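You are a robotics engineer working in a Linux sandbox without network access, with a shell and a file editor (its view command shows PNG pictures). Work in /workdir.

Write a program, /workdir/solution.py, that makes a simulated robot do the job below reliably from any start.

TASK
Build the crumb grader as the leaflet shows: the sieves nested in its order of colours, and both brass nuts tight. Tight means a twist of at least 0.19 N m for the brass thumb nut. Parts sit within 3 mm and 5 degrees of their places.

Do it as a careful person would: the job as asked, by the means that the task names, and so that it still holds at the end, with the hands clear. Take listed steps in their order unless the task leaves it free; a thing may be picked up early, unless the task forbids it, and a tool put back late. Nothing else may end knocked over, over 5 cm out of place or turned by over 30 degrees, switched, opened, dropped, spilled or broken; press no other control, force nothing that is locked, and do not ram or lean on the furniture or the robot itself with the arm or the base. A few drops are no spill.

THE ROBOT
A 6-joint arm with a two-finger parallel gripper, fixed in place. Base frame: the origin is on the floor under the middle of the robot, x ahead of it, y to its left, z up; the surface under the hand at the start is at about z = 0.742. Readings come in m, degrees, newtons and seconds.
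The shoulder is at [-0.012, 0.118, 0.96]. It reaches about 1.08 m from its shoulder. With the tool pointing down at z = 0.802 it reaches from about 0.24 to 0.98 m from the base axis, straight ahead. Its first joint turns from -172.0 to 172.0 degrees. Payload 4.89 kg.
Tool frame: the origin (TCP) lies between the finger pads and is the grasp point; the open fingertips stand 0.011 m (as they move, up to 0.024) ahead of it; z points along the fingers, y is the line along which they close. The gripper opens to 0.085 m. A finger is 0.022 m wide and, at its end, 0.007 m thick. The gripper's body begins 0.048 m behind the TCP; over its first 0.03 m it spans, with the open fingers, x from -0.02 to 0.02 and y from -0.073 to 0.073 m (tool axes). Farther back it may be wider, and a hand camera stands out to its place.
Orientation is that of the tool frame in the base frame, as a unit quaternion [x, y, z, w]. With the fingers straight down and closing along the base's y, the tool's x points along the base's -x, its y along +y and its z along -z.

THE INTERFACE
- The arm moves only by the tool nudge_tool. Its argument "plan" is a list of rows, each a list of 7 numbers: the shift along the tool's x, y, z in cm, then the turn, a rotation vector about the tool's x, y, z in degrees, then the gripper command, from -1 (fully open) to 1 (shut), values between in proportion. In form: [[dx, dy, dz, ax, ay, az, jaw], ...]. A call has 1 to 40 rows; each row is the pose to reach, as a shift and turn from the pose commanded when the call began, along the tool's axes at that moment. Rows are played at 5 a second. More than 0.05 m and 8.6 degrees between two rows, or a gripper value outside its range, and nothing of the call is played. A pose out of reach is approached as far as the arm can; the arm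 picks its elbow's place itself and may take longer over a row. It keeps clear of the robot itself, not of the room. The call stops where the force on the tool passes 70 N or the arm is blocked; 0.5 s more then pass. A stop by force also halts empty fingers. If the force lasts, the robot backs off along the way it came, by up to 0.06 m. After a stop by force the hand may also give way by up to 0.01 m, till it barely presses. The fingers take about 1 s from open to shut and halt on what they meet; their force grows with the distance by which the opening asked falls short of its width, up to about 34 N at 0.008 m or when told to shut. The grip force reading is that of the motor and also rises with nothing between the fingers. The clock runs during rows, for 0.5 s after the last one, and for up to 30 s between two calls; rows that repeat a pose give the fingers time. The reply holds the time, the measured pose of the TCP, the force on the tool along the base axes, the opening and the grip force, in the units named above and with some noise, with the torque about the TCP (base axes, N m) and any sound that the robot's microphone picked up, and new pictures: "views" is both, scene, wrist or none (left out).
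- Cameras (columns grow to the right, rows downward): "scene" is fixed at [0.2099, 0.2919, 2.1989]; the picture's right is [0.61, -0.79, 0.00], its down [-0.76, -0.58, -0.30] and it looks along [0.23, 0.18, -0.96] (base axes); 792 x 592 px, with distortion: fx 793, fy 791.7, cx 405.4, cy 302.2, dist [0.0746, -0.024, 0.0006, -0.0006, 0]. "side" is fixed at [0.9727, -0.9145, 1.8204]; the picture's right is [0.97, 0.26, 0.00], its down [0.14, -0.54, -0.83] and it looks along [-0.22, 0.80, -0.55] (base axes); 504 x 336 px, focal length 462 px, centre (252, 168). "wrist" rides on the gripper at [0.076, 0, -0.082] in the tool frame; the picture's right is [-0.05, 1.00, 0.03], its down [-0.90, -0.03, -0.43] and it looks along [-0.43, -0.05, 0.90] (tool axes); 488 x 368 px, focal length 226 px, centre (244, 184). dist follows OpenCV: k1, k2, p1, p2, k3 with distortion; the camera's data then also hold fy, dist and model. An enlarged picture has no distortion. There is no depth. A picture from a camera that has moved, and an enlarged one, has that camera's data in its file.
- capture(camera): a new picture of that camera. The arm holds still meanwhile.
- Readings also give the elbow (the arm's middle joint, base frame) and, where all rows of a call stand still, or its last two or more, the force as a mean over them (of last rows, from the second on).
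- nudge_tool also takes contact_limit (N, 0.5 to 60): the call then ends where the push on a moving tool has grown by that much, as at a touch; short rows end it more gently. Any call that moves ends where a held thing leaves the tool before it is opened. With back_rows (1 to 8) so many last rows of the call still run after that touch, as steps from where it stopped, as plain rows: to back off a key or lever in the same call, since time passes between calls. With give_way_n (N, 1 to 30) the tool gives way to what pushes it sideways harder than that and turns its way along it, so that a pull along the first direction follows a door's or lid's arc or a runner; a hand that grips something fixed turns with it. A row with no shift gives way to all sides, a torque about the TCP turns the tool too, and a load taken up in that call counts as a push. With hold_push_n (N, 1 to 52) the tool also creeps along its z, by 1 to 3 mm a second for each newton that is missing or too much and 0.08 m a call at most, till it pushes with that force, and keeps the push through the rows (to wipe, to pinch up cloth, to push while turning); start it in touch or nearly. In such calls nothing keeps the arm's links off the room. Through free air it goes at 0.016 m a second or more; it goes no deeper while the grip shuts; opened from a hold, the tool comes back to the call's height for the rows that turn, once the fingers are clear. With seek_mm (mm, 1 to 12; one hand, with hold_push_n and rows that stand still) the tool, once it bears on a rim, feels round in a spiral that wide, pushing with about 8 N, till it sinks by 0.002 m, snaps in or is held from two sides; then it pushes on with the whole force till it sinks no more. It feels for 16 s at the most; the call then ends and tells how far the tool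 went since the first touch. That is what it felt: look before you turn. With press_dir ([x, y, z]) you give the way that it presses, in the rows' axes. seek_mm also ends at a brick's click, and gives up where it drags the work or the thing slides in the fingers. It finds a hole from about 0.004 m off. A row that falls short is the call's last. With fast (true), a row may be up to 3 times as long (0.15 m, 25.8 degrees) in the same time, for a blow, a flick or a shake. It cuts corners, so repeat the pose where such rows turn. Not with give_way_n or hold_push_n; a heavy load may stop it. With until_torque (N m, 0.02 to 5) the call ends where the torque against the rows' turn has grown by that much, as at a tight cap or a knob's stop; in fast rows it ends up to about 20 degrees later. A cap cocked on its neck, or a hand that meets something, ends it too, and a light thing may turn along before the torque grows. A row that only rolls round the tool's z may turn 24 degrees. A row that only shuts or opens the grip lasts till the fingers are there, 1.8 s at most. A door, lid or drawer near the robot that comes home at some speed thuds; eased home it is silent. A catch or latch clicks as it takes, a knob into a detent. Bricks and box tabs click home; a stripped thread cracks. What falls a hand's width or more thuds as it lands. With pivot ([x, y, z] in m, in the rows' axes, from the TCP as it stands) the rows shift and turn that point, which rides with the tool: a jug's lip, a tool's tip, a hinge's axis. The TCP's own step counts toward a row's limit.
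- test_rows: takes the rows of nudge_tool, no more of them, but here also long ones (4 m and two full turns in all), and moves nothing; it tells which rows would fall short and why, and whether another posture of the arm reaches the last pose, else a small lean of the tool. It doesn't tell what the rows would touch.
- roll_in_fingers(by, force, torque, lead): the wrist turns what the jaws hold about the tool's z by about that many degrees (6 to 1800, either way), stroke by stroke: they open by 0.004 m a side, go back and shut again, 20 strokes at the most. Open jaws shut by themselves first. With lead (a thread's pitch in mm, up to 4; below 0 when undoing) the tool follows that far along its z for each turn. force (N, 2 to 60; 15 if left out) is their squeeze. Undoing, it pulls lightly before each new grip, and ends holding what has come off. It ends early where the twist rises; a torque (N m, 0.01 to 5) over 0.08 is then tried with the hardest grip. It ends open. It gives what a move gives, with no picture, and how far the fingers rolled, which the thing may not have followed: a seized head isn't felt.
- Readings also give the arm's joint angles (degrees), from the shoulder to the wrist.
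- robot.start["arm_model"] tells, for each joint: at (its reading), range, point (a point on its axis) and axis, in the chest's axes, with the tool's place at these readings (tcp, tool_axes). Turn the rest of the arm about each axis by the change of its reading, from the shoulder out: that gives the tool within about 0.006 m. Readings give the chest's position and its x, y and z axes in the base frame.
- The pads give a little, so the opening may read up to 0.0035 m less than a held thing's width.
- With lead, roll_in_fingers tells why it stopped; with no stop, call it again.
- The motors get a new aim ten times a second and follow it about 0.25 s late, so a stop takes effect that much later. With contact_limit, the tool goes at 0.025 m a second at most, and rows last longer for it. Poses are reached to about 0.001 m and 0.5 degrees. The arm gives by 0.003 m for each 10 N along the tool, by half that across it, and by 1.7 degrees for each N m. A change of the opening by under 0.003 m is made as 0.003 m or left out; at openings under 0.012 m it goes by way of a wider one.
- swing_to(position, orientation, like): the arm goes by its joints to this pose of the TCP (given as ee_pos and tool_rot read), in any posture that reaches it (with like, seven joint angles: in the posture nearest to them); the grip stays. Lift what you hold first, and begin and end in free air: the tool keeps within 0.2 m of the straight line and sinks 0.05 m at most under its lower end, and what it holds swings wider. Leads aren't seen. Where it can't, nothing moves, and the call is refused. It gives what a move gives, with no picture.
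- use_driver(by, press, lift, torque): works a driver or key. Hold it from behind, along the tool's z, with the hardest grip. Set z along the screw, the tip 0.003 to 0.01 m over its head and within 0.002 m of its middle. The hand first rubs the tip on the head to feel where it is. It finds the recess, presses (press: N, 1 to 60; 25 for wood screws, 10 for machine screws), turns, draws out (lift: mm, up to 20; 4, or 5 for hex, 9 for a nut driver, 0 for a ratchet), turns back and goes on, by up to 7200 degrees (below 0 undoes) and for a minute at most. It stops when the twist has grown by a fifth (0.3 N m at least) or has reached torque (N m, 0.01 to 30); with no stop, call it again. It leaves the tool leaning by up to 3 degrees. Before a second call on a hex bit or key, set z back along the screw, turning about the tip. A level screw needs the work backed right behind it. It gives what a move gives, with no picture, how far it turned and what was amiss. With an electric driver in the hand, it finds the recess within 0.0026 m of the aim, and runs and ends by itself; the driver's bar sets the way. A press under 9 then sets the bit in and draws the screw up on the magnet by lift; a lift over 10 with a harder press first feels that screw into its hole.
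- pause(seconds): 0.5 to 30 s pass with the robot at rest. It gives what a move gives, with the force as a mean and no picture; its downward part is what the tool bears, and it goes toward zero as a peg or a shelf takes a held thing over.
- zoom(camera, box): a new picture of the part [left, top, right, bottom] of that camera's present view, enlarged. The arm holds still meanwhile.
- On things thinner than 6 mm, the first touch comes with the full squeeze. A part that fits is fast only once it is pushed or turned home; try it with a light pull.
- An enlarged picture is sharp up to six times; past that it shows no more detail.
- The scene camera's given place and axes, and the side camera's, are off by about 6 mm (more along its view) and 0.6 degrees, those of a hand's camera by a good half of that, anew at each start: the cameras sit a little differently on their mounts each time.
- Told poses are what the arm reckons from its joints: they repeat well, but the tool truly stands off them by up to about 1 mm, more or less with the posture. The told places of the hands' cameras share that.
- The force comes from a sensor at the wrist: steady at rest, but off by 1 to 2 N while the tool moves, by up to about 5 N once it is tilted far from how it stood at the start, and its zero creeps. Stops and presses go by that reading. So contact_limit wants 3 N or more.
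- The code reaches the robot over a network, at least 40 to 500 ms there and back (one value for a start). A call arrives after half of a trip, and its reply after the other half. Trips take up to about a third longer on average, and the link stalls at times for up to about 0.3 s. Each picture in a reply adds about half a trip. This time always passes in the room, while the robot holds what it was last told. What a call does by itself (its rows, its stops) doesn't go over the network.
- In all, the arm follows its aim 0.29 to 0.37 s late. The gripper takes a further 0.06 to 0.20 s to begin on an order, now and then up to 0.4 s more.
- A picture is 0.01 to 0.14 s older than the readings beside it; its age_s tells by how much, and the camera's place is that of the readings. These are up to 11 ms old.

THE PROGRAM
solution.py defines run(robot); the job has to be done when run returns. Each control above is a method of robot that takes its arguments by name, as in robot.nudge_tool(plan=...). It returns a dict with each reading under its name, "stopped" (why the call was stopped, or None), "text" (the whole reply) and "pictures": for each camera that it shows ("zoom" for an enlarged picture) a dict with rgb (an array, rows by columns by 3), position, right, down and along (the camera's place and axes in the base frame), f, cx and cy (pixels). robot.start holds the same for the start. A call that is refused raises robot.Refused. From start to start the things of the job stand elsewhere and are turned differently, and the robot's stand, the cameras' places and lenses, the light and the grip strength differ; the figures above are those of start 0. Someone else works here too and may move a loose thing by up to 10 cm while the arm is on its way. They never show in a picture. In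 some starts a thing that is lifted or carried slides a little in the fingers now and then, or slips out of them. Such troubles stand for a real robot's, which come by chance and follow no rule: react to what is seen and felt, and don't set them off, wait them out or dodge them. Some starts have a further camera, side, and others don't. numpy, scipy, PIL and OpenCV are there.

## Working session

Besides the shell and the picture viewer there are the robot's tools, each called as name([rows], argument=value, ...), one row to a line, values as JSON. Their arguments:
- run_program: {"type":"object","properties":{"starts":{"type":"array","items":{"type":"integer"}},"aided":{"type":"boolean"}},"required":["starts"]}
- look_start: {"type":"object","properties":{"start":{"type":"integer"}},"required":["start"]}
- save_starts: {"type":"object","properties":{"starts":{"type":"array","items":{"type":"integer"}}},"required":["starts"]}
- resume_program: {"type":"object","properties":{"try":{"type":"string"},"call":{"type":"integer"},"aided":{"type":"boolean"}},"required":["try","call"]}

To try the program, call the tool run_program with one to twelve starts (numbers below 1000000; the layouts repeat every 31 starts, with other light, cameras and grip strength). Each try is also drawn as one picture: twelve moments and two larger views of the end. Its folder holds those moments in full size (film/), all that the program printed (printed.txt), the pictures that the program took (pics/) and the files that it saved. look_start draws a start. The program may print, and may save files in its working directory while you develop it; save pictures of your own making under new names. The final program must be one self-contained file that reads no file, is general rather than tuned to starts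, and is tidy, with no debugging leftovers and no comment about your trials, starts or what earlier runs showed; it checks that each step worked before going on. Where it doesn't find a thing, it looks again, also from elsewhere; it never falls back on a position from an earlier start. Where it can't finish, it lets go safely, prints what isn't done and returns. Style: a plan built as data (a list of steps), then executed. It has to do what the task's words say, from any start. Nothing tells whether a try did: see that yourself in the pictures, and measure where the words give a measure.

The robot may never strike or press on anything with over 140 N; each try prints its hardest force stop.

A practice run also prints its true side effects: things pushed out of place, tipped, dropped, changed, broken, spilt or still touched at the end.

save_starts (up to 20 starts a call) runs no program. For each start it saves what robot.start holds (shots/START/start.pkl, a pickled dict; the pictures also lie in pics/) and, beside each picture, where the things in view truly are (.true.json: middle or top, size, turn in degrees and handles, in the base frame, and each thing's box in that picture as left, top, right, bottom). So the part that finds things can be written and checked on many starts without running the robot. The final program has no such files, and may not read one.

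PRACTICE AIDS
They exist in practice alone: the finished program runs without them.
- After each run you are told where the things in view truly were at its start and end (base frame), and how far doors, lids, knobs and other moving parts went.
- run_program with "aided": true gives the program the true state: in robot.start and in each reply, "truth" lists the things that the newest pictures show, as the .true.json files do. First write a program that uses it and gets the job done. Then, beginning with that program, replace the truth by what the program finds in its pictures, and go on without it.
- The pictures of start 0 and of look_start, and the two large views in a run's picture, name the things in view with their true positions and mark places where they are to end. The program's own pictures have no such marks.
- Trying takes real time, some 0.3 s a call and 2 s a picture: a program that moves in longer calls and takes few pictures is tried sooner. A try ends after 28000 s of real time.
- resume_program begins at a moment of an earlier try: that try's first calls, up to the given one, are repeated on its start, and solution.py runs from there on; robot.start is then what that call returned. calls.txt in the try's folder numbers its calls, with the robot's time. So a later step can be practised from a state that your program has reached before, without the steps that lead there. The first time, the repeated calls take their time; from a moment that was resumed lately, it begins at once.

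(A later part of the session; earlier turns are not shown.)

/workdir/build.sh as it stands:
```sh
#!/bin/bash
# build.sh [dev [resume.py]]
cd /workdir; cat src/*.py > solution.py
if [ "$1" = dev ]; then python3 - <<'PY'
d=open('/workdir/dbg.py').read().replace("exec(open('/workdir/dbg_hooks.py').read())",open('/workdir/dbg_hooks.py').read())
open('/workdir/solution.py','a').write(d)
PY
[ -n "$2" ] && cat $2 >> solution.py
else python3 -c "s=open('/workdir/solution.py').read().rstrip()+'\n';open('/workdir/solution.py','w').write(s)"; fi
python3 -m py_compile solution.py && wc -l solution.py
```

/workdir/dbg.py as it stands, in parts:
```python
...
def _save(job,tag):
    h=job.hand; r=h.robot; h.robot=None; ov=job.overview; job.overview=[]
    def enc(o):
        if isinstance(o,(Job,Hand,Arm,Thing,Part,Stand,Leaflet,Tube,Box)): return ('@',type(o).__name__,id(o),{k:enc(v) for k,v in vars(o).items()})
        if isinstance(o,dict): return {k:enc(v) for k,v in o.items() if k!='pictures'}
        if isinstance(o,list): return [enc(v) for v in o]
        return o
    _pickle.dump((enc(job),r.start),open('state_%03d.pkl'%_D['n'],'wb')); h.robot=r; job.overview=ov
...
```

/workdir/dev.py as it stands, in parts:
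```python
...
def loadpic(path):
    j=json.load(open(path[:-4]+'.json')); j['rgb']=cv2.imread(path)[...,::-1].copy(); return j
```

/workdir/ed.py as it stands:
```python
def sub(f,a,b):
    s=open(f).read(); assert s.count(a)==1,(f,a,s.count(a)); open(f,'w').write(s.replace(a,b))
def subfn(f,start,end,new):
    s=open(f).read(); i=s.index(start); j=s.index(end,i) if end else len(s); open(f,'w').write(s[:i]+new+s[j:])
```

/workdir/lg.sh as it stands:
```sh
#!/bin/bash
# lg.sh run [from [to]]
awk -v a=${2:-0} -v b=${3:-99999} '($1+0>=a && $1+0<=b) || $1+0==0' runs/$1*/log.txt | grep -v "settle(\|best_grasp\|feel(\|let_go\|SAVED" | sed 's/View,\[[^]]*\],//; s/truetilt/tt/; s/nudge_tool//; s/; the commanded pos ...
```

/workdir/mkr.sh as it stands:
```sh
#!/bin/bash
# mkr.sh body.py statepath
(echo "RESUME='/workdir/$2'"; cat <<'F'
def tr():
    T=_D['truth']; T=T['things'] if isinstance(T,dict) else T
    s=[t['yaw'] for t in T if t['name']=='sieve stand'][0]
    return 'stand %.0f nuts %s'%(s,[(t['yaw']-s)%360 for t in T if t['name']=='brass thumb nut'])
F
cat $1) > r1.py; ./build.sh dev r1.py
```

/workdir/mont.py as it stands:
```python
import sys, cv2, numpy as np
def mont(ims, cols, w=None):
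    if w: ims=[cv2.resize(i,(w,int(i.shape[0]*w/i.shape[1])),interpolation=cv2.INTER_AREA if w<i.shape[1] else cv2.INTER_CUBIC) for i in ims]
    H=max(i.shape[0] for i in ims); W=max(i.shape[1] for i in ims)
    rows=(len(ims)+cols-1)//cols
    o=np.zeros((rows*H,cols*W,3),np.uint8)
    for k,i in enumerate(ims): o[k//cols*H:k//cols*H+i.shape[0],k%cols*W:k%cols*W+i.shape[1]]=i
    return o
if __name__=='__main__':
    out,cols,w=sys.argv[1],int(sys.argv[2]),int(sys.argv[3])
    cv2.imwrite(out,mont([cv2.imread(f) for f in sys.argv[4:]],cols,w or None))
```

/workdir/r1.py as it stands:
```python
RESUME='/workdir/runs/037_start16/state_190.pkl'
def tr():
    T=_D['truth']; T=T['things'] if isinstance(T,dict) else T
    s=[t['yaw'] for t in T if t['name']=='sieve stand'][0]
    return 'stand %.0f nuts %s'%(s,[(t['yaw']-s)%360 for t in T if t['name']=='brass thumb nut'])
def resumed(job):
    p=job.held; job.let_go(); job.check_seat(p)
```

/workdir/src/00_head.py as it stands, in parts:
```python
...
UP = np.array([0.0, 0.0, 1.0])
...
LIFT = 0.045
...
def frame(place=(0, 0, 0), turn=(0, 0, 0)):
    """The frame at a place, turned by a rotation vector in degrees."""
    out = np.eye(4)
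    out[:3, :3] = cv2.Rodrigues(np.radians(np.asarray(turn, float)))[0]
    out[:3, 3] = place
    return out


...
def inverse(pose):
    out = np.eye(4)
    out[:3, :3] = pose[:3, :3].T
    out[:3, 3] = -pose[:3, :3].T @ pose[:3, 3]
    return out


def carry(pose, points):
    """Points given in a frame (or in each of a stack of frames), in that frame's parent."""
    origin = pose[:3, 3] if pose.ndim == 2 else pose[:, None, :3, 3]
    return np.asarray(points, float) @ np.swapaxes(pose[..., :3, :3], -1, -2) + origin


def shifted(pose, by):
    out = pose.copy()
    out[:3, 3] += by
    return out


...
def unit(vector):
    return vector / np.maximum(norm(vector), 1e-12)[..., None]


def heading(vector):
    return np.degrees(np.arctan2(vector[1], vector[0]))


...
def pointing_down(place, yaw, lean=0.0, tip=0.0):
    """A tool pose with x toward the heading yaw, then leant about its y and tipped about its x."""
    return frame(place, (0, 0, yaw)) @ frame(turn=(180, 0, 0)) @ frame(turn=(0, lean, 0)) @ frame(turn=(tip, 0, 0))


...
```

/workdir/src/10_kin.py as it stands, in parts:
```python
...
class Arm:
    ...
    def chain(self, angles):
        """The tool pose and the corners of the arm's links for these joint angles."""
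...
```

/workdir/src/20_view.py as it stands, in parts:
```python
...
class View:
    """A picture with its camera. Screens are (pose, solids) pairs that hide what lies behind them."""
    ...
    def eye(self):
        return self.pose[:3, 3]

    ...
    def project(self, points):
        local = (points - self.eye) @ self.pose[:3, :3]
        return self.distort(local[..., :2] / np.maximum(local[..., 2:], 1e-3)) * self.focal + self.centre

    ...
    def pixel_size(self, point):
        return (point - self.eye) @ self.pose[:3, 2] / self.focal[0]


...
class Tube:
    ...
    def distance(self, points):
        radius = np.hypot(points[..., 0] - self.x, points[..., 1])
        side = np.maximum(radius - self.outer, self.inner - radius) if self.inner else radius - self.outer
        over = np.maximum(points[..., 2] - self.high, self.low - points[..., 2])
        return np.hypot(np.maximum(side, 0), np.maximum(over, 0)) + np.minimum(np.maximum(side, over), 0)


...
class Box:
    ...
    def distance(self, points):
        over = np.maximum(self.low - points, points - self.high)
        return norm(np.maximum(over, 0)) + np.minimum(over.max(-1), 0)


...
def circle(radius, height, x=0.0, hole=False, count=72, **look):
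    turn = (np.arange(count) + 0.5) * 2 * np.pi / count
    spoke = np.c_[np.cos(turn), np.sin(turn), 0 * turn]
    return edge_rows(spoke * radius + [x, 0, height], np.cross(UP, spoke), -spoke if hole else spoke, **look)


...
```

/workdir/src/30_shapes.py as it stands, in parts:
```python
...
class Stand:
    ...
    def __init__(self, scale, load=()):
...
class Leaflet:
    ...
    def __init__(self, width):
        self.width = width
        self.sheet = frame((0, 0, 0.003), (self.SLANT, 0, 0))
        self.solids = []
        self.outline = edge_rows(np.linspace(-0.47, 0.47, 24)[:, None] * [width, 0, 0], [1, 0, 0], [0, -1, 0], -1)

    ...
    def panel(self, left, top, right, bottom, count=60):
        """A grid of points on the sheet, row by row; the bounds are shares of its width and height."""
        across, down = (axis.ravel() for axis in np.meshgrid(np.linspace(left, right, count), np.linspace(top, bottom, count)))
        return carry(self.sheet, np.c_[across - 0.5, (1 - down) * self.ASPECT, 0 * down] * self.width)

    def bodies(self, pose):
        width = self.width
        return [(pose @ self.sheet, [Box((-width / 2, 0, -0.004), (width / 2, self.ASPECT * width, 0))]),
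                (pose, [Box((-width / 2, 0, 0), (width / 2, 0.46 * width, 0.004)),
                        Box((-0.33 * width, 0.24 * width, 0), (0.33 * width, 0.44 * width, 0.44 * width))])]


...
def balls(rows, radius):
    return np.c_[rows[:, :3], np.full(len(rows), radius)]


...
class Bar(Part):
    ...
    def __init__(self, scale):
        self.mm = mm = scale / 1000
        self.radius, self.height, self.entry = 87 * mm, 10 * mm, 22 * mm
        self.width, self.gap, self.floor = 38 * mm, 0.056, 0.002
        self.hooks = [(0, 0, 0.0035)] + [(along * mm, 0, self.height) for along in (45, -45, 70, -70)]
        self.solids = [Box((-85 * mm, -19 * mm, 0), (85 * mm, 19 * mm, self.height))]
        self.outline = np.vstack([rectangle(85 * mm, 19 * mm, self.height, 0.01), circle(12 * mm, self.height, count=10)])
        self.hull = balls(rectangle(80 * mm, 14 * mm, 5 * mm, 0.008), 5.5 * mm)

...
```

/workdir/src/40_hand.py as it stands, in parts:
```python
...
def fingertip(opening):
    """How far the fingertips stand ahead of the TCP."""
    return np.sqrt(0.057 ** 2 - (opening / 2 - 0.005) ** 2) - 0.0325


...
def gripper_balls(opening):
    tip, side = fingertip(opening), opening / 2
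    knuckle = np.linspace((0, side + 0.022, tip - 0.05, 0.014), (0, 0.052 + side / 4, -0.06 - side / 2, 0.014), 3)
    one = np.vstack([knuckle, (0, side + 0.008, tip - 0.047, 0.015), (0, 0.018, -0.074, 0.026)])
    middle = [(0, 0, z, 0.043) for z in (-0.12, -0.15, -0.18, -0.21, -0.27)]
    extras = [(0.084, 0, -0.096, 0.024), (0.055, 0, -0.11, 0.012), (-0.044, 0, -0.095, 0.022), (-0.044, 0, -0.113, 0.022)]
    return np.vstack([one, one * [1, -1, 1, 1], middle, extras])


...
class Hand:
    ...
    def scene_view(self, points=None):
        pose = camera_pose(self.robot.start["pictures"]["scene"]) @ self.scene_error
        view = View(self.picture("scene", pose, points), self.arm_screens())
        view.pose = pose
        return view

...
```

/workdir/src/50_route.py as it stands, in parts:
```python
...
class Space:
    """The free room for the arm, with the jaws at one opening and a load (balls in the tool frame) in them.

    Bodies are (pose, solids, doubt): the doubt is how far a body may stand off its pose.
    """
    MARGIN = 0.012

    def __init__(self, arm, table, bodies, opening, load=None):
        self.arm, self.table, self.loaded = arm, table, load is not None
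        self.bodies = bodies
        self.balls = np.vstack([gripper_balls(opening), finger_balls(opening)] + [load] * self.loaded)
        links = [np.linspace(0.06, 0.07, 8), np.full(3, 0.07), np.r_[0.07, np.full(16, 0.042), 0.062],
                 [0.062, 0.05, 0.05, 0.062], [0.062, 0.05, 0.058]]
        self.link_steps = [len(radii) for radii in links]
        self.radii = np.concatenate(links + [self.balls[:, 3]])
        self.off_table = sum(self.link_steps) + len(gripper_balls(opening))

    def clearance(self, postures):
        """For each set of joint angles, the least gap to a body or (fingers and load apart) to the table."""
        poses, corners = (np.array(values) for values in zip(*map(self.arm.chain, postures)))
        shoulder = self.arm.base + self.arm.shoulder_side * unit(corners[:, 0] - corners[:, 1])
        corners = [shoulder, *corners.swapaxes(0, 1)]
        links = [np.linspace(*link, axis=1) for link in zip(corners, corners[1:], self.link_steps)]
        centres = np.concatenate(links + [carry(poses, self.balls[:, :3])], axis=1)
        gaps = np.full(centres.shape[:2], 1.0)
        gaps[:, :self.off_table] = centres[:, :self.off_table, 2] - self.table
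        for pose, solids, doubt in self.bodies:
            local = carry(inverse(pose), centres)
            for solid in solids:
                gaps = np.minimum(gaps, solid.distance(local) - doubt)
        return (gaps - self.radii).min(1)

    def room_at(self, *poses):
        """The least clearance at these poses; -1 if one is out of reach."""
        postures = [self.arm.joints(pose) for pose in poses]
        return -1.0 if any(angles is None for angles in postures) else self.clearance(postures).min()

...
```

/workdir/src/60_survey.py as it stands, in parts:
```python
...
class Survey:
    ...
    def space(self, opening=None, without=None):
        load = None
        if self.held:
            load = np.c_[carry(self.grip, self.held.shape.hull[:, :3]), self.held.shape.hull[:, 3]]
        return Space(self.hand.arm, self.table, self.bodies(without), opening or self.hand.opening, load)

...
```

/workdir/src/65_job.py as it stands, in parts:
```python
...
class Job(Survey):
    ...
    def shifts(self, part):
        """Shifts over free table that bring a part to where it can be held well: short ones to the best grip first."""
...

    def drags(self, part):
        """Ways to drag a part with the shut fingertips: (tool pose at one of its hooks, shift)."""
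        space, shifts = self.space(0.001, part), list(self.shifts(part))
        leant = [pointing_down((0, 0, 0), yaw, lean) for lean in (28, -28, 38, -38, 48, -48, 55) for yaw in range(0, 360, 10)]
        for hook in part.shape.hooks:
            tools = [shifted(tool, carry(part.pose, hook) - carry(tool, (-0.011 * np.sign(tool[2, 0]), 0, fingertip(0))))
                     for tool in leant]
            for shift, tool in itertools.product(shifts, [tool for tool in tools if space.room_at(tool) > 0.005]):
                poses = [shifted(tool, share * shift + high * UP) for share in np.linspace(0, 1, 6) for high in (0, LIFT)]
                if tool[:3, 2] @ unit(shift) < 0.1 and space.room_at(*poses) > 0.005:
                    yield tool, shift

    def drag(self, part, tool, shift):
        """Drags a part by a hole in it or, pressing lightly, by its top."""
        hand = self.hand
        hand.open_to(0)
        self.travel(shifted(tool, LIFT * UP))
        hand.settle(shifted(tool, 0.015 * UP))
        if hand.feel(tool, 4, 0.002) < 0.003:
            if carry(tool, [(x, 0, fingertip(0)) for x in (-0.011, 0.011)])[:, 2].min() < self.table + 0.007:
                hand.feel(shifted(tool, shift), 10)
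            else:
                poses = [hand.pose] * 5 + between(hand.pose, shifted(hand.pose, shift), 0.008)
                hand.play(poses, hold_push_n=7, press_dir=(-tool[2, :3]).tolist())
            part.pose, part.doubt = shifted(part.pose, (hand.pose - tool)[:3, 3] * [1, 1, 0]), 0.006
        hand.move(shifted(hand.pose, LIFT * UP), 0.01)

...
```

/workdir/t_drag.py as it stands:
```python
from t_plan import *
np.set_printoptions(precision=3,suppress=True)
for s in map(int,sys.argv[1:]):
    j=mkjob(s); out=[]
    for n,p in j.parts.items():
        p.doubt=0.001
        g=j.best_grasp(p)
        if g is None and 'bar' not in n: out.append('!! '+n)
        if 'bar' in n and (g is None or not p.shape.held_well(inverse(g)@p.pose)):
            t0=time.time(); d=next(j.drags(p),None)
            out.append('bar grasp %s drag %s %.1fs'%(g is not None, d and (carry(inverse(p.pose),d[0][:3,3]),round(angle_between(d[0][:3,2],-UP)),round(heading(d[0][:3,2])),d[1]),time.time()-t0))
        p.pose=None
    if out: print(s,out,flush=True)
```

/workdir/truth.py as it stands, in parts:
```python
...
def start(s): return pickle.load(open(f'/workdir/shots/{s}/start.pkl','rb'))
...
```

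```bash
cd /workdir && ls runs/039_start26/film runs/039_start26/pics | head -40 | tr '\n' ' '; sed -n 180,196p runs/039_start26/calls.txt | tr '\n' ';'; grep -n "locate_leaflet\|solve_cal" runs/039_start26/log.txt; ./lg.sh 039_start26 140 184 | grep -v "fit_loose\|contact_limit" | cut -c1-150; python3 mont.py v/a.jpg 3 440 runs/039_start25/o30[124]*; sed -n '1,/^HUES/p' src/20_view.py
```

```text
runs/039_start26/film: 00_0s.png 01_31s.png 02_77s.png 03_121s.png 04_169s.png 05_242s.png 06_378s.png 07_525s.png 08_650s.png 09_767s.png 10_954s.png 11_1046s.png  runs/039_start26/pics: 000_scene.json 000_scene.png 000_side.json 000_side.png 000_wrist.json 000_wrist.png 004_scene.json 004_scene.png 006_scene.json 006_scene.png 009_zoom.json 009_zoom.png 011_zoom.json 011_zoom.png 014_zoom.json 014_zoom.png 016_zoom.json 016_zoom.png 019_zoom.json 019_zoom.png 022_zoom.json 022_zoom.png 024_zoom.json 024_zoom.png 027_zoom.json 180 383.9 s nudge_tool;181 387.0 s nudge_tool;182 388.8 s nudge_tool;183 390.9 s nudge_tool;184 391.1 s zoom;185 393.5 s nudge_tool;186 397.8 s nudge_tool;187 398.1 s zoom;188 402.4 s nudge_tool;189 409.6 s nudge_tool;190 411.2 s nudge_tool;191 412.7 s nudge_tool;192 415.3 s nudge_tool;193 423.0 s nudge_tool;194 425.3 s nudge_tool;195 427.9 s nudge_tool;196 433.3 s nudge_tool;1:   5   10.1 locate_leaflet(0.0450) -> True [549.4 -435.1 742.0|yaw95.1 tilt0.4] cpu0.4
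2:  21   47.9 solve_calibration(list) -> True [715.9 -349.5 740.0|yaw18.6 tilt0.0] s0.954 ERR [-0.1 -0.5 -0.5] truetilt 0 yaw -162.0 cpu0.4
3:  25   59.3 locate_leaflet(0.0080) -> True [557.5 -435.7 740.0|yaw95.3 tilt0.2] cpu0.5
 143 308.6 measure(red sieve,View) -> True in stand [0.1 0.2 -0.4|yaw-0.0 tilt0.1] ERR [ 0.1 0.5 -2. ] tt 0 yaw -23.0
 143 308.6 stack(lid,[0.0 0.0 131.7|yaw0.0 tilt0.0])
 143 308.6 take(lid)
 146 317.2 spot(lid,0.0250,0.0010) -> True [665.6 -668.0 740.0|yaw0.0 tilt0.0]ERR [ 0.6 -0. -0.6] tt 0 yaw -165.0
 154 331.1 measure_grip() -> None grip[8.2 0.2 38.4|yaw61.6 tilt22.1] op19.9 ERR [ 0.3 -0.4 -1.4] tt 0 yaw -165.0
 155 333.8 put()
 155 333.8 set_aside()
 157 336.0 measure_grip() -> None grip[8.0 0.1 38.5|yaw61.6 tilt22.0] op19.9 ERR [ 0.3 -0.2 -1.1] tt 0 yaw -165.0
 161 346.4 take(lid)
 164 352.0 spot(lid,0.0250,0.0010) -> True [684.1 -604.2 740.0|yaw0.0 tilt0.0]ERR [ 0.1 -0.2 -0.6] tt 0 yaw -165.0
 171 364.4 measure_grip() -> None grip[-0.5 0.0 38.8|yaw119.9 tilt0.2] op19.9 ERR [ 0.4 -0.3 -1.8] tt 0 yaw -165.0
 172 367.1 put()
 174 370.2 measure_grip() -> None grip[-0.6 0.2 38.7|yaw119.9 tilt0.2] op19.9 ERR [ 0.2 -0.2 -2. ] tt 0 yaw -146.0
 176 378.2 measure_grip() -> None grip[-0.2 0.1 38.6|yaw119.9 tilt0.1] op19.9 ERR [ 0.1 -0.2 -1.6] tt 0 yaw -146.0
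 177 378.2 check_stand 1.00 [-0.1 0.3 0.0|yaw-0.1 tilt0.0]
 184 390.9 measure(lid,View) -> True in stand [0.0 -0.2 -0.6|yaw-0.0 tilt0.1] ERR [-0. 0.4 -1.5] tt 0 yaw -146.0
 184 390.9 stack(clamp bar,[0.0 0.0 141.2|yaw0.0 tilt0.0])
 184 390.9 take(clamp bar)
# ---------------------------------------------------------------- pictures, and fitting shapes to their edges

def camera_pose(picture):
    pose = np.eye(4)
    left, _, right = np.linalg.svd(np.c_[picture["right"], picture["down"], picture["along"]])
    pose[:3] = np.c_[left @ right, picture["position"]]
    return pose


def sample(image, pixels):
    """Bilinear values of an image at an array of (column, row) pairs."""
    flat = np.asarray(pixels, np.float32).reshape(-1, 2)
    padded = np.pad(flat, ((0, -len(flat) % 512 or 512), (0, 0))).reshape(-1, 512, 2)
    values = cv2.remap(image, padded, None, cv2.INTER_LINEAR, borderMode=cv2.BORDER_REPLICATE)
    return values.reshape(-1, *image.shape[2:])[:len(flat)].reshape(*np.shape(pixels)[:-1], *image.shape[2:])


class View:
    """A picture with its camera. Screens are (pose, solids) pairs that hide what lies behind them."""

    def __init__(self, picture, screens=()):
        self.rgb = picture["rgb"]
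        self.pose = camera_pose(picture)
        self.focal = np.array([picture["f"], picture.get("fy", picture["f"])])
        self.centre = np.array([picture["cx"], picture["cy"]]) - 0.5
        self.distortion = picture.get("dist")
        self.size = np.array(self.rgb.shape[1::-1])
        self.screens = list(screens)
        self.tone = cv2.GaussianBlur(np.log(self.rgb.astype(np.float32) + 60), (0, 0), 0.7)

    @property
    def eye(self):
        return self.pose[:3, 3]

    def distort(self, flat):
        if self.distortion is None:
            return flat
        k1, k2, p1, p2, k3 = self.distortion
        x, y = flat[..., 0], flat[..., 1]
        r = np.minimum(x * x + y * y, 1.6)
        skew = np.stack([2 * p1 * x * y + p2 * (r + 2 * x * x), p1 * (r + 2 * y * y) + 2 * p2 * x * y], -1)
        return flat * (1 + r * (k1 + r * (k2 + r * k3)))[..., None] + skew

    def project(self, points):
        local = (points - self.eye) @ self.pose[:3, :3]
        return self.distort(local[..., :2] / np.maximum(local[..., 2:], 1e-3)) * self.focal + self.centre

    def rays(self, pixels):
        seen = flat = (np.asarray(pixels, float) - self.centre) / self.focal
        for _ in range(8):
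            flat = flat + seen - self.distort(flat)
        return unit(flat @ self.pose[:3, :2].T + self.pose[:3, 2])

    def at_height(self, pixels, height):
        rays = self.rays(pixels)
        return self.eye + rays * (height - self.eye[2]) / np.minimum(rays[..., 2:], -0.05)

    def shows(self, points, border=2):
        pixels = self.project(points)
        shown = np.all((pixels > border) & (pixels < self.size - 1 - border), axis=-1)
        for pose, solids in self.screens:
            back = inverse(pose)
            shown &= ~hidden(solids, carry(back, points), carry(back, self.eye))
        return shown

    def pixel_size(self, point):
        return (point - self.eye) @ self.pose[:3, 2] / self.focal[0]


@dataclass
class Tube:
    """An upright cylinder, hollow up to the radius inner."""
    outer: float
    low: float
    high: float
    inner: float = 0.0
    x: float = 0.0

    def crosses(self, points, way):
        rise = np.where(abs(way[..., 2]) < 1e-9, 1e-9, way[..., 2])
        ends = (self.low - points[..., 2]) / rise, (self.high - points[..., 2]) / rise
        first, last = np.maximum(np.minimum(*ends), 0), np.minimum(np.maximum(*ends), 1)
        flat, run = points[..., :2] - [self.x, 0], way[..., :2]
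        nearest = np.clip(-np.sum(flat * run, -1) / np.maximum(np.sum(run * run, -1), 1e-12), first, last)
        near, entry, leave = (norm(flat + run * t[..., None]) for t in (nearest, first, last))
        return (first < last) & (near < self.outer) & (np.maximum(entry, leave) > self.inner)

    def distance(self, points):
        radius = np.hypot(points[..., 0] - self.x, points[..., 1])
        side = np.maximum(radius - self.outer, self.inner - radius) if self.inner else radius - self.outer
        over = np.maximum(points[..., 2] - self.high, self.low - points[..., 2])
        return np.hypot(np.maximum(side, 0), np.maximum(over, 0)) + np.minimum(np.maximum(side, over), 0)


@dataclass
class Box:
    low: tuple
    high: tuple

    def crosses(self, points, way):
        way = np.where(abs(way) < 1e-9, 1e-9, way)
        ends = (self.low - points) / way, (self.high - points) / way
        return np.maximum(np.minimum(*ends).max(-1), 0) < np.minimum(np.maximum(*ends).min(-1), 1)

    def distance(self, points):
        over = np.maximum(self.low - points, points - self.high)
        return norm(np.maximum(over, 0)) + np.minimum(over.max(-1), 0)


@dataclass
class Shifted:
    solid: object
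    by: np.ndarray

    def crosses(self, points, way):
        return self.solid.crosses(points - self.by, way)


def rod(start, end, radius):
    """A cylinder round the line between two points and a radius beyond each, as a (pose, solids) pair."""
    axis = unit(end - start)
    across = unit(np.cross(axis, np.eye(3)[np.argmin(abs(axis))]))
    pose = np.eye(4)
    pose[:3] = np.c_[across, np.cross(axis, across), axis, start]
    return pose, [Tube(radius, -radius, norm(end - start) + radius)]


def hidden(solids, points, eye):
    way = eye - points
    out = np.zeros(points.shape[:-1], bool)
    for solid in solids:
        out |= solid.crosses(points, way)
    return out


# An edge sample is a row: place (3), direction (3), outward side (3), shade, weight. Shade is +1 where the
# outward side looks lighter, -1 where it looks darker and 0 where either may be.

def edge_rows(places, directions, outward, shade=0, weight=1.0):
    rows = np.empty((len(places), 11))
    rows[:, :3], rows[:, 3:6], rows[:, 6:9], rows[:, 9], rows[:, 10] = places, directions, outward, shade, weight
    return rows


def in_outline(rows, eye, face):
    """Those samples of the edge of a top (face +1) or bottom (face -1) that lie on the thing's outline."""
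    way = eye - rows[:, :3]
    return rows[(np.sum(way * rows[:, 6:9], 1) > 0) != (way[:, 2] * face > 0)]


def circle(radius, height, x=0.0, hole=False, count=72, **look):
    turn = (np.arange(count) + 0.5) * 2 * np.pi / count
    spoke = np.c_[np.cos(turn), np.sin(turn), 0 * turn]
    return edge_rows(spoke * radius + [x, 0, height], np.cross(UP, spoke), -spoke if hole else spoke, **look)


def rectangle(half_length, half_width, height, spacing=0.005, **look):
    sides = []
    for sign, (half, off, along, across) in itertools.product(
            (1, -1), ((half_length, half_width, *np.eye(3)[:2]), (half_width, half_length, *np.eye(3)[1::-1]))):
        steps = np.linspace(0.003 - half, half - 0.003, int(2 * round(half, 2) / spacing))
        sides.append(edge_rows(steps[:, None] * along + sign * off * across + height * UP, along, sign * across, **look))
    return np.vstack(sides)


def flanks(radius, low, high, eye, x=0.0, count=10, **look):
    """The two outline sides of an upright cylinder."""
    way = eye[:2] - [x, 0]
    spread = np.arccos(radius / max(norm(way), radius))
    sides = []
    for turn in np.arctan2(way[1], way[0]) + np.array([spread, -spread]):
        spoke = np.array([np.cos(turn), np.sin(turn), 0])
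        places = spoke * radius + [x, 0, 0] + np.linspace(low, high, count)[:, None] * UP
        sides.append(edge_rows(places, UP, spoke, **look))
    return np.vstack(sides)[:2 * count if norm(way) > 2 * radius else 0]


def visible_edges(view, shape, pose):
    """The edge samples of a shape that the view shows. The pose may hold a scale."""
    eye = np.linalg.solve(pose, np.r_[view.eye, 1])[:3]
    rows = shape.edges(eye)
    clear = rows[:, :3] + 0.0003 * rows[:, 6:9] + 0.0006 * unit(eye - rows[:, :3])
    return rows[~hidden(shape.solids, clear, eye) & view.shows(carry(pose, rows[:, :3]))]


def edge_pixels(view, rows, pose):
    """Where edge samples fall in the view, and their normals there, toward the outward side."""
    pixels, along, outward = (view.project(carry(pose, rows[:, :3] + 1e-4 * step))
                              for step in (0, rows[:, 3:6], rows[:, 6:9]))
    normals = unit(along - pixels)[..., ::-1] * [1, -1]
    return pixels, normals * np.where(np.sum(normals * (outward - pixels), -1, keepdims=True) < 0, -1, 1)


def edge_strength(change, shade):
    """How strong a change of colour is as an edge of the given shade."""
    return norm(change) * (change.sum(-1) * shade >= 0)


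def find_edges(view, rows, pose, reach):
    """For each sample the strongest near edge along its normal: pixel, normal and weight (0 for none)."""
    pixels, normals = edge_pixels(view, rows, pose)
    offsets = np.arange(-np.ceil(reach) - 1.5, np.ceil(reach) + 1.6, 0.5)
    line = pixels[:, None] + offsets[:, None] * normals[:, None]
    beside = (normals[:, ::-1] * [1, -1])[:, None]
    tones = sum(sample(view.tone, line + step * beside) for step in (-1.5, 0, 1.5)) / 3
    strength = edge_strength(tones[:, 2:] - tones[:, :-2], rows[:, 9:10])
    before, middle, after = strength[:, :-2], strength[:, 1:-1], strength[:, 2:]
    peaks = np.where((middle >= before) & (middle >= after), middle, 0)
    best = np.argmax(np.minimum(peaks, 0.06 + 0.2 * peaks) * np.exp(-1.5 * (offsets[2:-2] / reach) ** 2), axis=1)
    before, middle, after = (values[np.arange(len(rows)), best] for values in (before, peaks, after))
    offset = offsets[2:-2][best] + np.clip(0.25 * (after - before) / np.maximum(2 * middle - before - after, 1e-6), -0.3, 0.3)
    return pixels + offset[:, None] * normals, normals, np.clip((middle - 0.012) / 0.03, 0, 1) * rows[:, 10]


def fit_edges(views, shape, arrange, values, leeway, reaches=(6, 4, 2.5, 2)):
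    """Changes the values, by about their leeway at most, till the shape's edges lie on those in the views.

    arrange(values) gives the shape's pose for each view. Returns the values and the share of edges that fit.
    """
    first = values = np.array(values, float)
    share = 0.0
    for reach in reaches:
        found = []
        for view, pose in zip(views, arrange(values)):
            rows = visible_edges(view, shape, pose)
            found.append((view, rows, *find_edges(view, rows, pose, reach)))
        expected = sum(rows[:, 10].sum() for _, rows, *_ in found)
        if expected < 10:
            return values, 0.0
        weights = np.concatenate([entry[-1] for entry in found])

        def misses(trial):
            return np.concatenate([np.sum((view.project(carry(pose, rows[:, :3])) - pixels) * normals, 1)
                                   for (view, rows, pixels, normals, _), pose in zip(found, arrange(trial))])

        steps = 1e-3 * np.array(leeway, float)
        miss = misses(values)
        slopes = np.array([(misses(values + step) - miss) * 1e3 for step in np.diag(steps)]).T
        for softness in reach * np.array([1, 0.5, 0.25, 0.25]):
            trust = slopes.T * (weights / (1 + (miss / softness) ** 2))
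            values = values - leeway * np.linalg.solve(trust @ slopes + np.eye(len(values)),
                                                       trust @ miss + (values - first) / leeway)
            miss = misses(values)
        share = np.sum(weights * (abs(miss) < 1.2)) / expected
    return values, share
```

View /workdir/v/a.jpg

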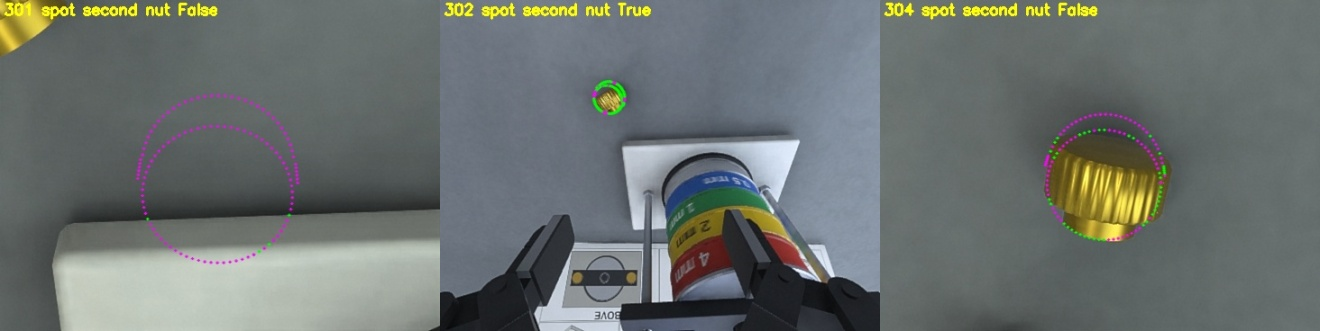

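```bash
cd /workdir && cp runs/039_start26/state_184.pkl runs/039_start26/state_190.pkl; cat > b_x.py <<'E'
def resumed(job):
    h=job.hand; print(h.angles, h.reading['contact_force'],h.reading['elbow'])
    corner=carry(job.leaflet.pose,job.leaflet.shape.panel(0,0,1,1,2)); print(corner)
    for cam in h.robot.start['pictures']:
        h.robot.capture(camera=cam)
    h.scene_view(np.array([corner[0]+d*0.2 for d in np.vstack([np.eye(3),-np.eye(3)])]))
    _save(job,'x')
E
./mkr.sh b_x.py runs/039_start26/state_190.pkl
```

```text
1916 solution.py
```

resume_program(try="runs/039_start26", call=190, aided=true)

```text
start 26: the program ran to its end; ended at 413 s after 4 calls; force stops 0; side effects: the hand isn't clear of wj clamp; picture: runs/040_start26/film.png
truly, at the start (base frame, m): sieve stand middle [0.716, -0.349, 0.82], turned -162.0 degrees; bottom pan middle [0.571, 0.153, 0.756], turned 108.0 degrees; blue sieve middle [0.562, -0.079, 0.756], turned 100.0 degrees; green sieve middle [0.858, -0.18, 0.756], turned 92.0 degrees; yellow sieve middle [0.713, -0.51, 0.756], turned -104.0 degrees; red sieve middle [0.899, -0.57, 0.756], turned 48.0 degrees; sieve lid middle [0.665, -0.668, 0.756], turned -165.0 degrees; clamp bar middle [0.642, -0.875, 0.745], turned 102.0 degrees; brass thumb nut middle [0.691, 0.078, 0.75], turned 110.0 degrees; brass thumb nut middle [0.44, -0.077, 0.75], turned 83.0 degrees; grader leaflet middle [0.463, -0.443, 0.874], turned 95.0 degrees
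truly, at the end (base frame, m): sieve stand middle [0.716, -0.349, 0.82], turned -162.0 degrees; bottom pan middle [0.716, -0.35, 0.773], turned 127.0 degrees; blue sieve middle [0.716, -0.35, 0.796], turned 118.0 degrees; green sieve middle [0.716, -0.349, 0.819], turned 70.0 degrees; yellow sieve middle [0.716, -0.349, 0.842], turned -96.0 degrees; red sieve middle [0.715, -0.35, 0.865], turned -23.0 degrees; sieve lid middle [0.716, -0.35, 0.888], turned -146.0 degrees; clamp bar middle [0.642, -0.875, 0.745], turned 102.0 degrees; brass thumb nut middle [0.691, 0.078, 0.75], turned 110.0 degrees; brass thumb nut middle [0.44, -0.077, 0.75], turned 83.0 degrees; grader leaflet middle [0.468, -0.441, 0.874], turned 94.0 degrees
[-74.2  81.1  31.7 144.8  42.3 129.9] [0.6, -0.6, 0.4] [0.181, -0.402, 1.0262]
[[ 0.4257 -0.6616  1.0091]
 [ 0.3866 -0.2378  1.0091]
 [ 0.5771 -0.6476  0.743 ]
 [ 0.538  -0.2238  0.743 ]]
```

```bash
cd /workdir && cat runs/040*/printed.txt; ls runs/040*/pics runs/040*/*.pkl; cat dev.py
```

```text
[-74.2  81.1  31.7 144.8  42.3 129.9] [0.6, -0.6, 0.4] [0.181, -0.402, 1.0262]
[[ 0.4257 -0.6616  1.0091]
 [ 0.3866 -0.2378  1.0091]
 [ 0.5771 -0.6476  0.743 ]
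 [ 0.538  -0.2238  0.743 ]]
runs/040_start26/state_194.pkl

runs/040_start26/pics:
229_scene.json
229_scene.png
230_wrist.json
230_wrist.png
231_side.json
231_side.png
232_zoom.json
232_zoom.png
import glob,pickle
exec(''.join(open(f).read() for f in sorted(glob.glob('/workdir/src/*.py'))))
from mont import mont
np.set_printoptions(precision=4,suppress=True,linewidth=200)
def overlay(view,shape,pose,k=2,reach=2):
    im=cv2.resize(np.ascontiguousarray(view.rgb[...,::-1]),None,fx=k,fy=k,interpolation=cv2.INTER_CUBIC)
    rows=visible_edges(view,shape,pose)
    if not len(rows): return im
    px,n=edge_pixels(view,rows,pose); q,_,w=find_edges(view,rows,pose,reach)
    for a,b,c,r in zip(px,q,w,rows):
        ok=c>.3*r[10] and norm(a-b)<1.2
        cv2.circle(im,tuple(int(v) for v in np.round(((a+.5)*k-.5)*8)),10,(0,255,0) if ok else (255,0,255),-1,cv2.LINE_AA,3)
    return im
import json
def loadpic(path):
    j=json.load(open(path[:-4]+'.json')); j['rgb']=cv2.imread(path)[...,::-1].copy(); return j
```

```bash
cd /workdir && export OPENBLAS_NUM_THREADS=1 && cat >> dev.py <<'E'

def loadjob(path):
    e,start=pickle.load(open(path,'rb')); seen={}
    def dec(o):
        if isinstance(o,tuple) and o[:1]==('@',):
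            if o[2] not in seen:
                c=globals()[o[1]]; x=seen[o[2]]=c.__new__(c); vars(x).update({k:dec(v) for k,v in o[3].items()})
                if isinstance(x,(Part,Stand)): x.__init__(1000*x.mm,*([x.colour] if c is Ring else []))
            return seen[o[2]]
        if isinstance(o,dict): return {k:dec(v) for k,v in o.items()}
        if isinstance(o,list): return [dec(v) for v in o]
        return o
    job=dec(e); job.hand.robot=type('R',(),dict(start=start)); return job
E
cat > t_tmp.py <<'E'
from dev import *
j=loadjob('runs/040_start26/state_194.pkl'); h=j.hand; sp=j.space(.001); arm=h.arm
pose,c=arm.chain(h.angles); c=[arm.base+arm.shoulder_side*unit(c[0]-c[1]),*c]
cen=np.vstack([np.linspace(*l) for l in zip(c,c[1:],sp.link_steps)]+[carry(pose,sp.balls[:,:3])])
d=np.min([s.distance(carry(inverse(p),cen)) for p,ss in j.leaflet.shape.bodies(j.leaflet.pose) for s in ss],0)-sp.radii
print([(i,round(1000*d[i])) for i in np.argsort(d)[:6]],np.cumsum(sp.link_steps),arm.shoulder_side,arm.elbow_side,arm.tool_side,arm.ahead,arm.hand)
ims=[]
for f in ('232_zoom','231_side'):
    v=View(loadpic('runs/040_start26/pics/%s.png'%f)); k=1 if 'zoom' in f else 2
    if 'zoom' in f: v.pose=v.pose@h.scene_error
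    im=cv2.resize(np.ascontiguousarray(v.rgb[...,::-1]),None,fx=k,fy=k)
    for p,r in list(zip(cen,sp.radii))[:sum(sp.link_steps)]:
        cv2.circle(im,tuple(int(x*k) for x in v.project(p)),int(k*r/v.pixel_size(p)),(0,255,0),1)
    cv2.polylines(im,[np.int32(k*v.project(carry(j.leaflet.pose,j.leaflet.shape.panel(0,0,1,1,2)))[[0,1,3,2]])],True,(0,0,255))
    cv2.imwrite('v/%s.jpg'%f,im)
E
python3 t_tmp.py; python3 mont.py v/a.jpg 2 760 v/232_zoom.jpg v/231_side.jpg
```

```text
[(np.int64(7), 20), (np.int64(8), 20), (np.int64(6), 30), (np.int64(32), 40), (np.int64(33), 40), (np.int64(5), 42)] [ 8 11 29 33 36] 0.13801816 0.006944720000000005 0.13401120000000002 0.09993864000000002 0.24207775999999998
```

View /workdir/v/a.jpg

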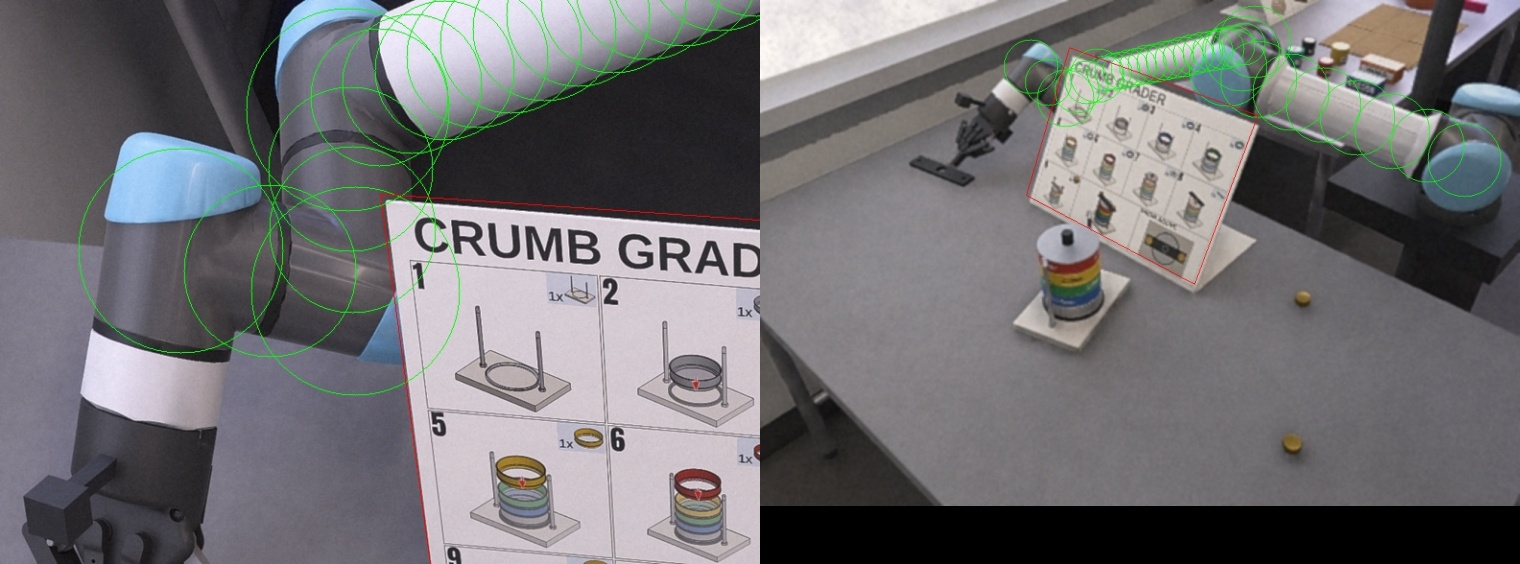

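```bash
cd /workdir && export OPENBLAS_NUM_THREADS=1 && python3 - <<'E'
from ed import *
f='src/50_route.py'
sub(f,'''    MARGIN = 0.012
''','''    MARGIN = 0.012
    # For each link: how far its housing stands out behind its joint, and the radii of the balls along it.
    LINKS = [(0, np.linspace(0.06, 0.07, 8)), (0.038, [0.07] * 5), (0, [0.07] + [0.042] * 16 + [0.055]),
             (0.03, [0.05] * 6), (0.03, [0.05] * 5)]
''')
subfn(f,"        links = [np.linspace(0.06, 0.07, 8), np.full","    def clearance",'''        self.radii = np.concatenate([radii for _, radii in self.LINKS] + [self.balls[:, 3]])
        self.off_table = len(self.radii) - len(self.balls) + len(gripper_balls(opening))

''')
sub(f,"        links = [np.linspace(*link, axis=1) for link in zip(corners, corners[1:], self.link_steps)]\n",'''        links = [np.linspace(start + cap * unit(start - end), end, len(radii), axis=1)
                 for start, end, (cap, radii) in zip(corners, corners[1:], self.LINKS)]
''')
sub('src/40_hand.py',"    middle = [(0, 0, z, 0.043) for z in (-0.12, -0.15, -0.18, -0.21, -0.27)]","    middle = [(0, 0, z, 0.043) for z in (-0.12, -0.15, -0.18, -0.21)] + [(0, 0, -0.27, 0.05)]")
E
cat > t_tmp.py <<'E'
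from dev import *
j=loadjob('runs/040_start26/state_194.pkl'); h=j.hand; sp=j.space(.001); print(sp.clearance([h.angles]))
part=j.parts['clamp bar']; part.pose=frame((.6423,-.8749,.74),(0,0,102.5)); part.doubt=.001
print(list(j.shifts(part))); print(next(j.drags(part),None))
sp=j.space(0.001,part)
for lim in (35,20):
 h.arm.limits[4]=lim,180-lim
 for along in (0.043,0.067,.075):
  for lean in (48,55,62,68):
    row=[]
    for yaw in range(0,360,5):
        tool=pointing_down((0,0,0),yaw,lean)
        tool=shifted(tool,carry(part.pose,(along,0,.0095))-carry(tool,(-0.011*np.sign(tool[2,0]),0,fingertip(0))))
        r=sp.room_at(tool,shifted(tool,LIFT*UP))
        if r>-0.02: row.append('%d:%.0f'%(heading(tool[:3,2]),1000*r))
    print(lim,along,lean,' '.join(row))
E
python3 t_tmp.py
```

```text
[-0.0245]
[array([0.0673, 0.2511, 0.    ]), array([-0.2511,  0.0673,  0.    ]), array([-0.26,  0.  ,  0.  ])]
None
35 0.043 48 
35 0.043 55 
35 0.043 62 -10:-19
35 0.043 68 
35 0.067 48 -19:-18 -15:-11 -10:-8 -5:-15
35 0.067 55 0:-18 -24:-17 -19:-7 -15:-9 -10:-11 -5:-14
35 0.067 62 -19:-19 -14:-18 -10:-17
35 0.067 68 
35 0.075 48 0:-14 -15:-13 -10:-8 -5:-6
35 0.075 55 0:-12 4:-18 -19:-14 -15:-3 -10:-4 -5:-8
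35 0.075 62 -19:-15 -14:-13 -10:-13
35 0.075 68 
20 0.043 48 
20 0.043 55 
20 0.043 62 -10:-19 -5:-18
20 0.043 68 
20 0.067 48 -19:-18 -15:-11 -10:-8 -5:-15
20 0.067 55 0:-18 -24:-17 -19:-7 -15:-9 -10:-11 -5:-14
20 0.067 62 0:-15 4:-13 -19:-19 -14:-18 -10:-17 -5:-16
20 0.067 68 0:-9 4:-16 -5:-12
20 0.075 48 0:-14 -15:-13 -10:-8 -5:-6
20 0.075 55 0:-12 4:-18 -19:-14 -15:-3 -10:-4 -5:-8
20 0.075 62 0:-13 4:-13 9:-11 -19:-15 -14:-13 -10:-13 -5:-12
20 0.075 68 0:-9 4:-6 9:-17 -5:-14
```

```bash
cd /workdir && export OPENBLAS_NUM_THREADS=1 && python3 - <<'E'
from ed import *
sub('src/50_route.py',"(0.038, [0.07] * 5)","(0.032, [0.066] * 5)")
sub('src/30_shapes.py',"for along in (45, -45, 70, -70)]","for along in (50, -50, 78, -78)]")
f='src/65_job.py'
subfn(f,"    def drags(self, part):","    def drag(self, part, tool",'''    def drags(self, part):
        """Ways to drag a part with the shut fingertips, roomy ones first: (tool pose at one of its hooks, shift)."""
        space, shifts = self.space(0.001, part), list(self.shifts(part))
        leant = [pointing_down((0, 0, 0), yaw, lean) for lean in (28, -28, 38, -38, 48, -48, 55) for yaw in range(0, 360, 5)]
        for room, hook in itertools.product((0.008, 0.003, -0.002), part.shape.hooks):
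            tools = [shifted(tool, carry(part.pose, hook) - carry(tool, (-0.011 * np.sign(tool[2, 0]), 0, fingertip(0))))
                     for tool in leant]
            for shift, tool in itertools.product(shifts, [tool for tool in tools if space.room_at(tool) > room]):
                poses = [shifted(tool, share * shift + high * UP) for share in np.linspace(0, 1, 6) for high in (0, LIFT)]
                if tool[:3, 2] @ unit(shift) < 0.1 and space.room_at(*poses) > room:
                    yield tool, shift

''')
E
sed -i '/^sp=j.space(0.001,part)/,$d' t_tmp.py; python3 t_tmp.py; python3 t_drag.py $(seq 0 30)
```

```text
[-0.0149]
[array([0.0673, 0.2511, 0.    ]), array([-0.2511,  0.0673,  0.    ]), array([-0.26,  0.  ,  0.  ])]
(array([[ 0.5649, -0.1736,  0.8067,  0.6128],
       [-0.0996, -0.9848, -0.1422, -0.7999],
       [ 0.8192,  0.    , -0.5736,  0.7725],
       [ 0.    ,  0.    ,  0.    ,  1.    ]]), array([-0.2511,  0.0673,  0.    ]))
3 ['bar grasp False drag (array([0.001, 0.001, 0.03 ]), 28, 15, array([-0.057, -0.057,  0.   ])) 0.8s']
4 ['bar grasp True drag (array([ 0.001, -0.001,  0.03 ]), 28, 0, array([-0.08,  0.  ,  0.  ])) 0.9s']
7 ['bar grasp True drag (array([0.002, 0.   , 0.03 ]), 28, 65, array([-0.106,  0.028,  0.   ])) 0.8s']
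8 ['bar grasp True drag (array([0.002, 0.   , 0.03 ]), 28, 5, array([-0.14,  0.  ,  0.  ])) 0.8s']
13 ['bar grasp False drag (array([-0.001, -0.002,  0.03 ]), 28, 30, array([-0.078, -0.078,  0.   ])) 0.7s']
17 ['bar grasp True drag (array([0.002, 0.001, 0.03 ]), 28, 25, array([-0.078, -0.078,  0.   ])) 0.8s']
18 ['bar grasp True drag (array([-0.001, -0.001,  0.03 ]), 28, 15, array([-0.057, -0.057,  0.   ])) 0.6s']
21 ['bar grasp True drag (array([ 0.002, -0.   ,  0.03 ]), 28, 5, array([-0.106, -0.028,  0.   ])) 0.7s']
23 ['bar grasp True drag (array([-0.001,  0.001,  0.03 ]), 28, 20, array([-0.095, -0.055,  0.   ])) 0.7s']
24 ['bar grasp True drag (array([-0.001,  0.001,  0.03 ]), 28, 15, array([-0.057, -0.057,  0.   ])) 0.9s']
25 ['bar grasp True drag (array([0.001, 0.001, 0.03 ]), 28, 0, array([-0.052, -0.03 ,  0.   ])) 0.8s']
26 ['bar grasp False drag (array([0.079, 0.013, 0.033]), 55, -5, array([-0.251,  0.067,  0.   ])) 1.0s']
30 ['bar grasp False drag (array([0.   , 0.002, 0.03 ]), 28, 10, array([-0.164, -0.044,  0.   ])) 0.5s']
```

```bash
cd /workdir; grep -H "^ *[0-9]* *[0-9.]* *\. .*left the tool" runs/*/log.txt runs/*/printed.txt | sed 's/  */ /g' | cut -c1-140; ./lg.sh 039_start25 290 297; ./lg.sh 039_start22 150 170 | cut -c1-150; grep -h "measure_grip() ->" runs/0{19,25,37,39}*/log.txt | grep -v "truetilt [0-2] " | sed 's/  */ /g' | cut -c1-150 | wc -l
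```

```text
runs/025_start12/log.txt: 125 234.7 . nudge_tool {} z855.3 F [-0.1, 0.6, 0.2] T [-0.08, -0.01, -0.01] op0.0 g 49.3 stopped in row 8: the hel
runs/039_start22/log.txt: 155 346.7 . nudge_tool {} z892.7 F [0.0, 0.0, -0.3] T [0.0, -0.02, 0.02] op0.0 g 49.7 stopped in row 6: the held t
runs/039_start22/log.txt: 168 371.4 . nudge_tool {} z820.5 F [-0.2, 0.1, 0.3] T [-0.02, -0.03, 0.01] op0.0 g 22.1 mean force: [-0.34, 0.07, 
runs/039_start25/log.txt: 296 771.6 . nudge_tool {} z945.2 F [0.1, -0.4, -0.3] T [0.03, 0.0, -0.02] op0.0 g 29.2 heard: thud / stopped in ro
runs/039_start29/log.txt: 106 214.6 . nudge_tool {} z832.0 F [-1.3, 0.2, 0.5] T [-0.05, -0.2, 0.0] op0.0 g 62.3 stopped in row 6: the held t
runs/010_start0/printed.txt: 168 364.1 . nudge_tool {} z812.5 F [-0.2, -0.3, 0.5] T [0.06, -0.02, -0.03] op15.9 g 1.1 joints allow a turn ab
runs/017_start3/printed.txt: 203 492.5 . nudge_tool {} z777.1 F [0.3, 1.1, 0.8] T [-0.2, 0.05, 0.02] op0.0 g 34.0 mean force: [-0.19, 0.85, 
runs/017_start3/printed.txt: 233 555.6 . nudge_tool {} z780.5 F [0.5, 1.1, 0.7] T [-0.15, 0.09, 0.08] op7.0 g 41.7 mean force: [0.29, 1.23, 
 291 760.5 . {'contact_limit': 5} z774.5 F [0.2, -0.3, 0.0] T [0.02, 0.03, -0.01] op42.0 g 0.0 
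 294 764.8 fit_loose share 0.95
 294 764.8 measure_grip() -> None grip[-0.1 0.3 29.1|yaw-75.0 tilt0.2] op27.2 ERR [-0.9 0.1 -0.2] tt 0 yaw -99.0
 295 768.1 put()
 296 771.6 . {} z945.2 F [0.1, -0.4, -0.3] T [0.03, 0.0, -0.02] op0.0 g 29.2 heard: thud / stopped in row 10: the held thing left the tool
 296 771.6 !! put() stopped in row 10: the held thing left the tool
 296 771.6 !! start_nut(second nut,[-69.2 0.0 163.1|yaw0.0 tilt0.0]) stopped in row 10: the held thing left the tool
 296 771.6 recover()
 150 337.1 . {'contact_limit': 5} z775.3 F [-0.1, 0.3, 0.2] T [-0.02, -0.02, 0.03] op40.3 g 0.1 
 153 340.9 fit_loose share 0.81
 153 340.9 measure_grip() -> None grip[0.1 -0.4 38.5|yaw-164.9 tilt0.4] op19.4 ERR [ 1. -0.7 -0.5] tt 0 yaw 151.0
 154 344.0 put()
 155 346.7 . {} z892.7 F [0.0, 0.0, -0.3] T [0.0, -0.02, 0.02] op0.0 g 49.7 stopped in row 6: the held thing left the tool
 155 346.7 !! put() stopped in row 6: the held thing left the tool
 155 346.7 !! stack(lid,[0.0 0.0 128.6|yaw0.0 tilt0.0]) stopped in row 6: the held thing left the tool
 155 346.7 recover()
 157 351.0 . {'contact_limit': 8} z923.0 F [-0.4, 0.1, -0.2] T [0.0, -0.06, -0.01] op0.0 g 51.1 
 157 351.0 stack(lid,[0.0 0.0 128.6|yaw0.0 tilt0.0])
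 157 351.0 take(lid)
 160 355.7 spot(lid,0.0250,0.0010) -> True [414.3 331.1 738.2|yaw0.0 tilt0.0]ERR [0.3 0.1 0.2] tt 0 yaw 155.0
 164 365.2 . {'contact_limit': 5} z774.8 F [-0.1, 0.1, 0.0] T [0.0, -0.02, 0.04] op39.9 g 0.0 
 167 369.1 fit_loose share 0.90
 167 369.1 measure_grip() -> None grip[-0.1 -0.3 37.9|yaw-149.7 tilt0.3] op19.8 ERR [ 0.7 -0.3 -0.5] tt 0 yaw 155.0
 168 371.4 . {} z820.5 F [-0.2, 0.1, 0.3] T [-0.02, -0.03, 0.01] op0.0 g 22.1 mean force: [-0.34, 0.07, 0.14] / stopped in row 7: the held thing left 
 168 371.4 !! take(lid) stopped in row 7: the held thing left the tool
 168 371.4 !! stack(lid,[0.0 0.0 128.6|yaw0.0 tilt0.0]) stopped in row 7: the held thing left the tool
 168 371.4 recover()
 170 375.6 . {'contact_limit': 8} z850.3 F [0.7, 0.1, -0.6] T [-0.01, 0.1, 0.0] op0.0 g 56.7 
 170 375.6 stack(lid,[0.0 0.0 128.6|yaw0.0 tilt0.0])
 170 375.6 take(lid)
11
```

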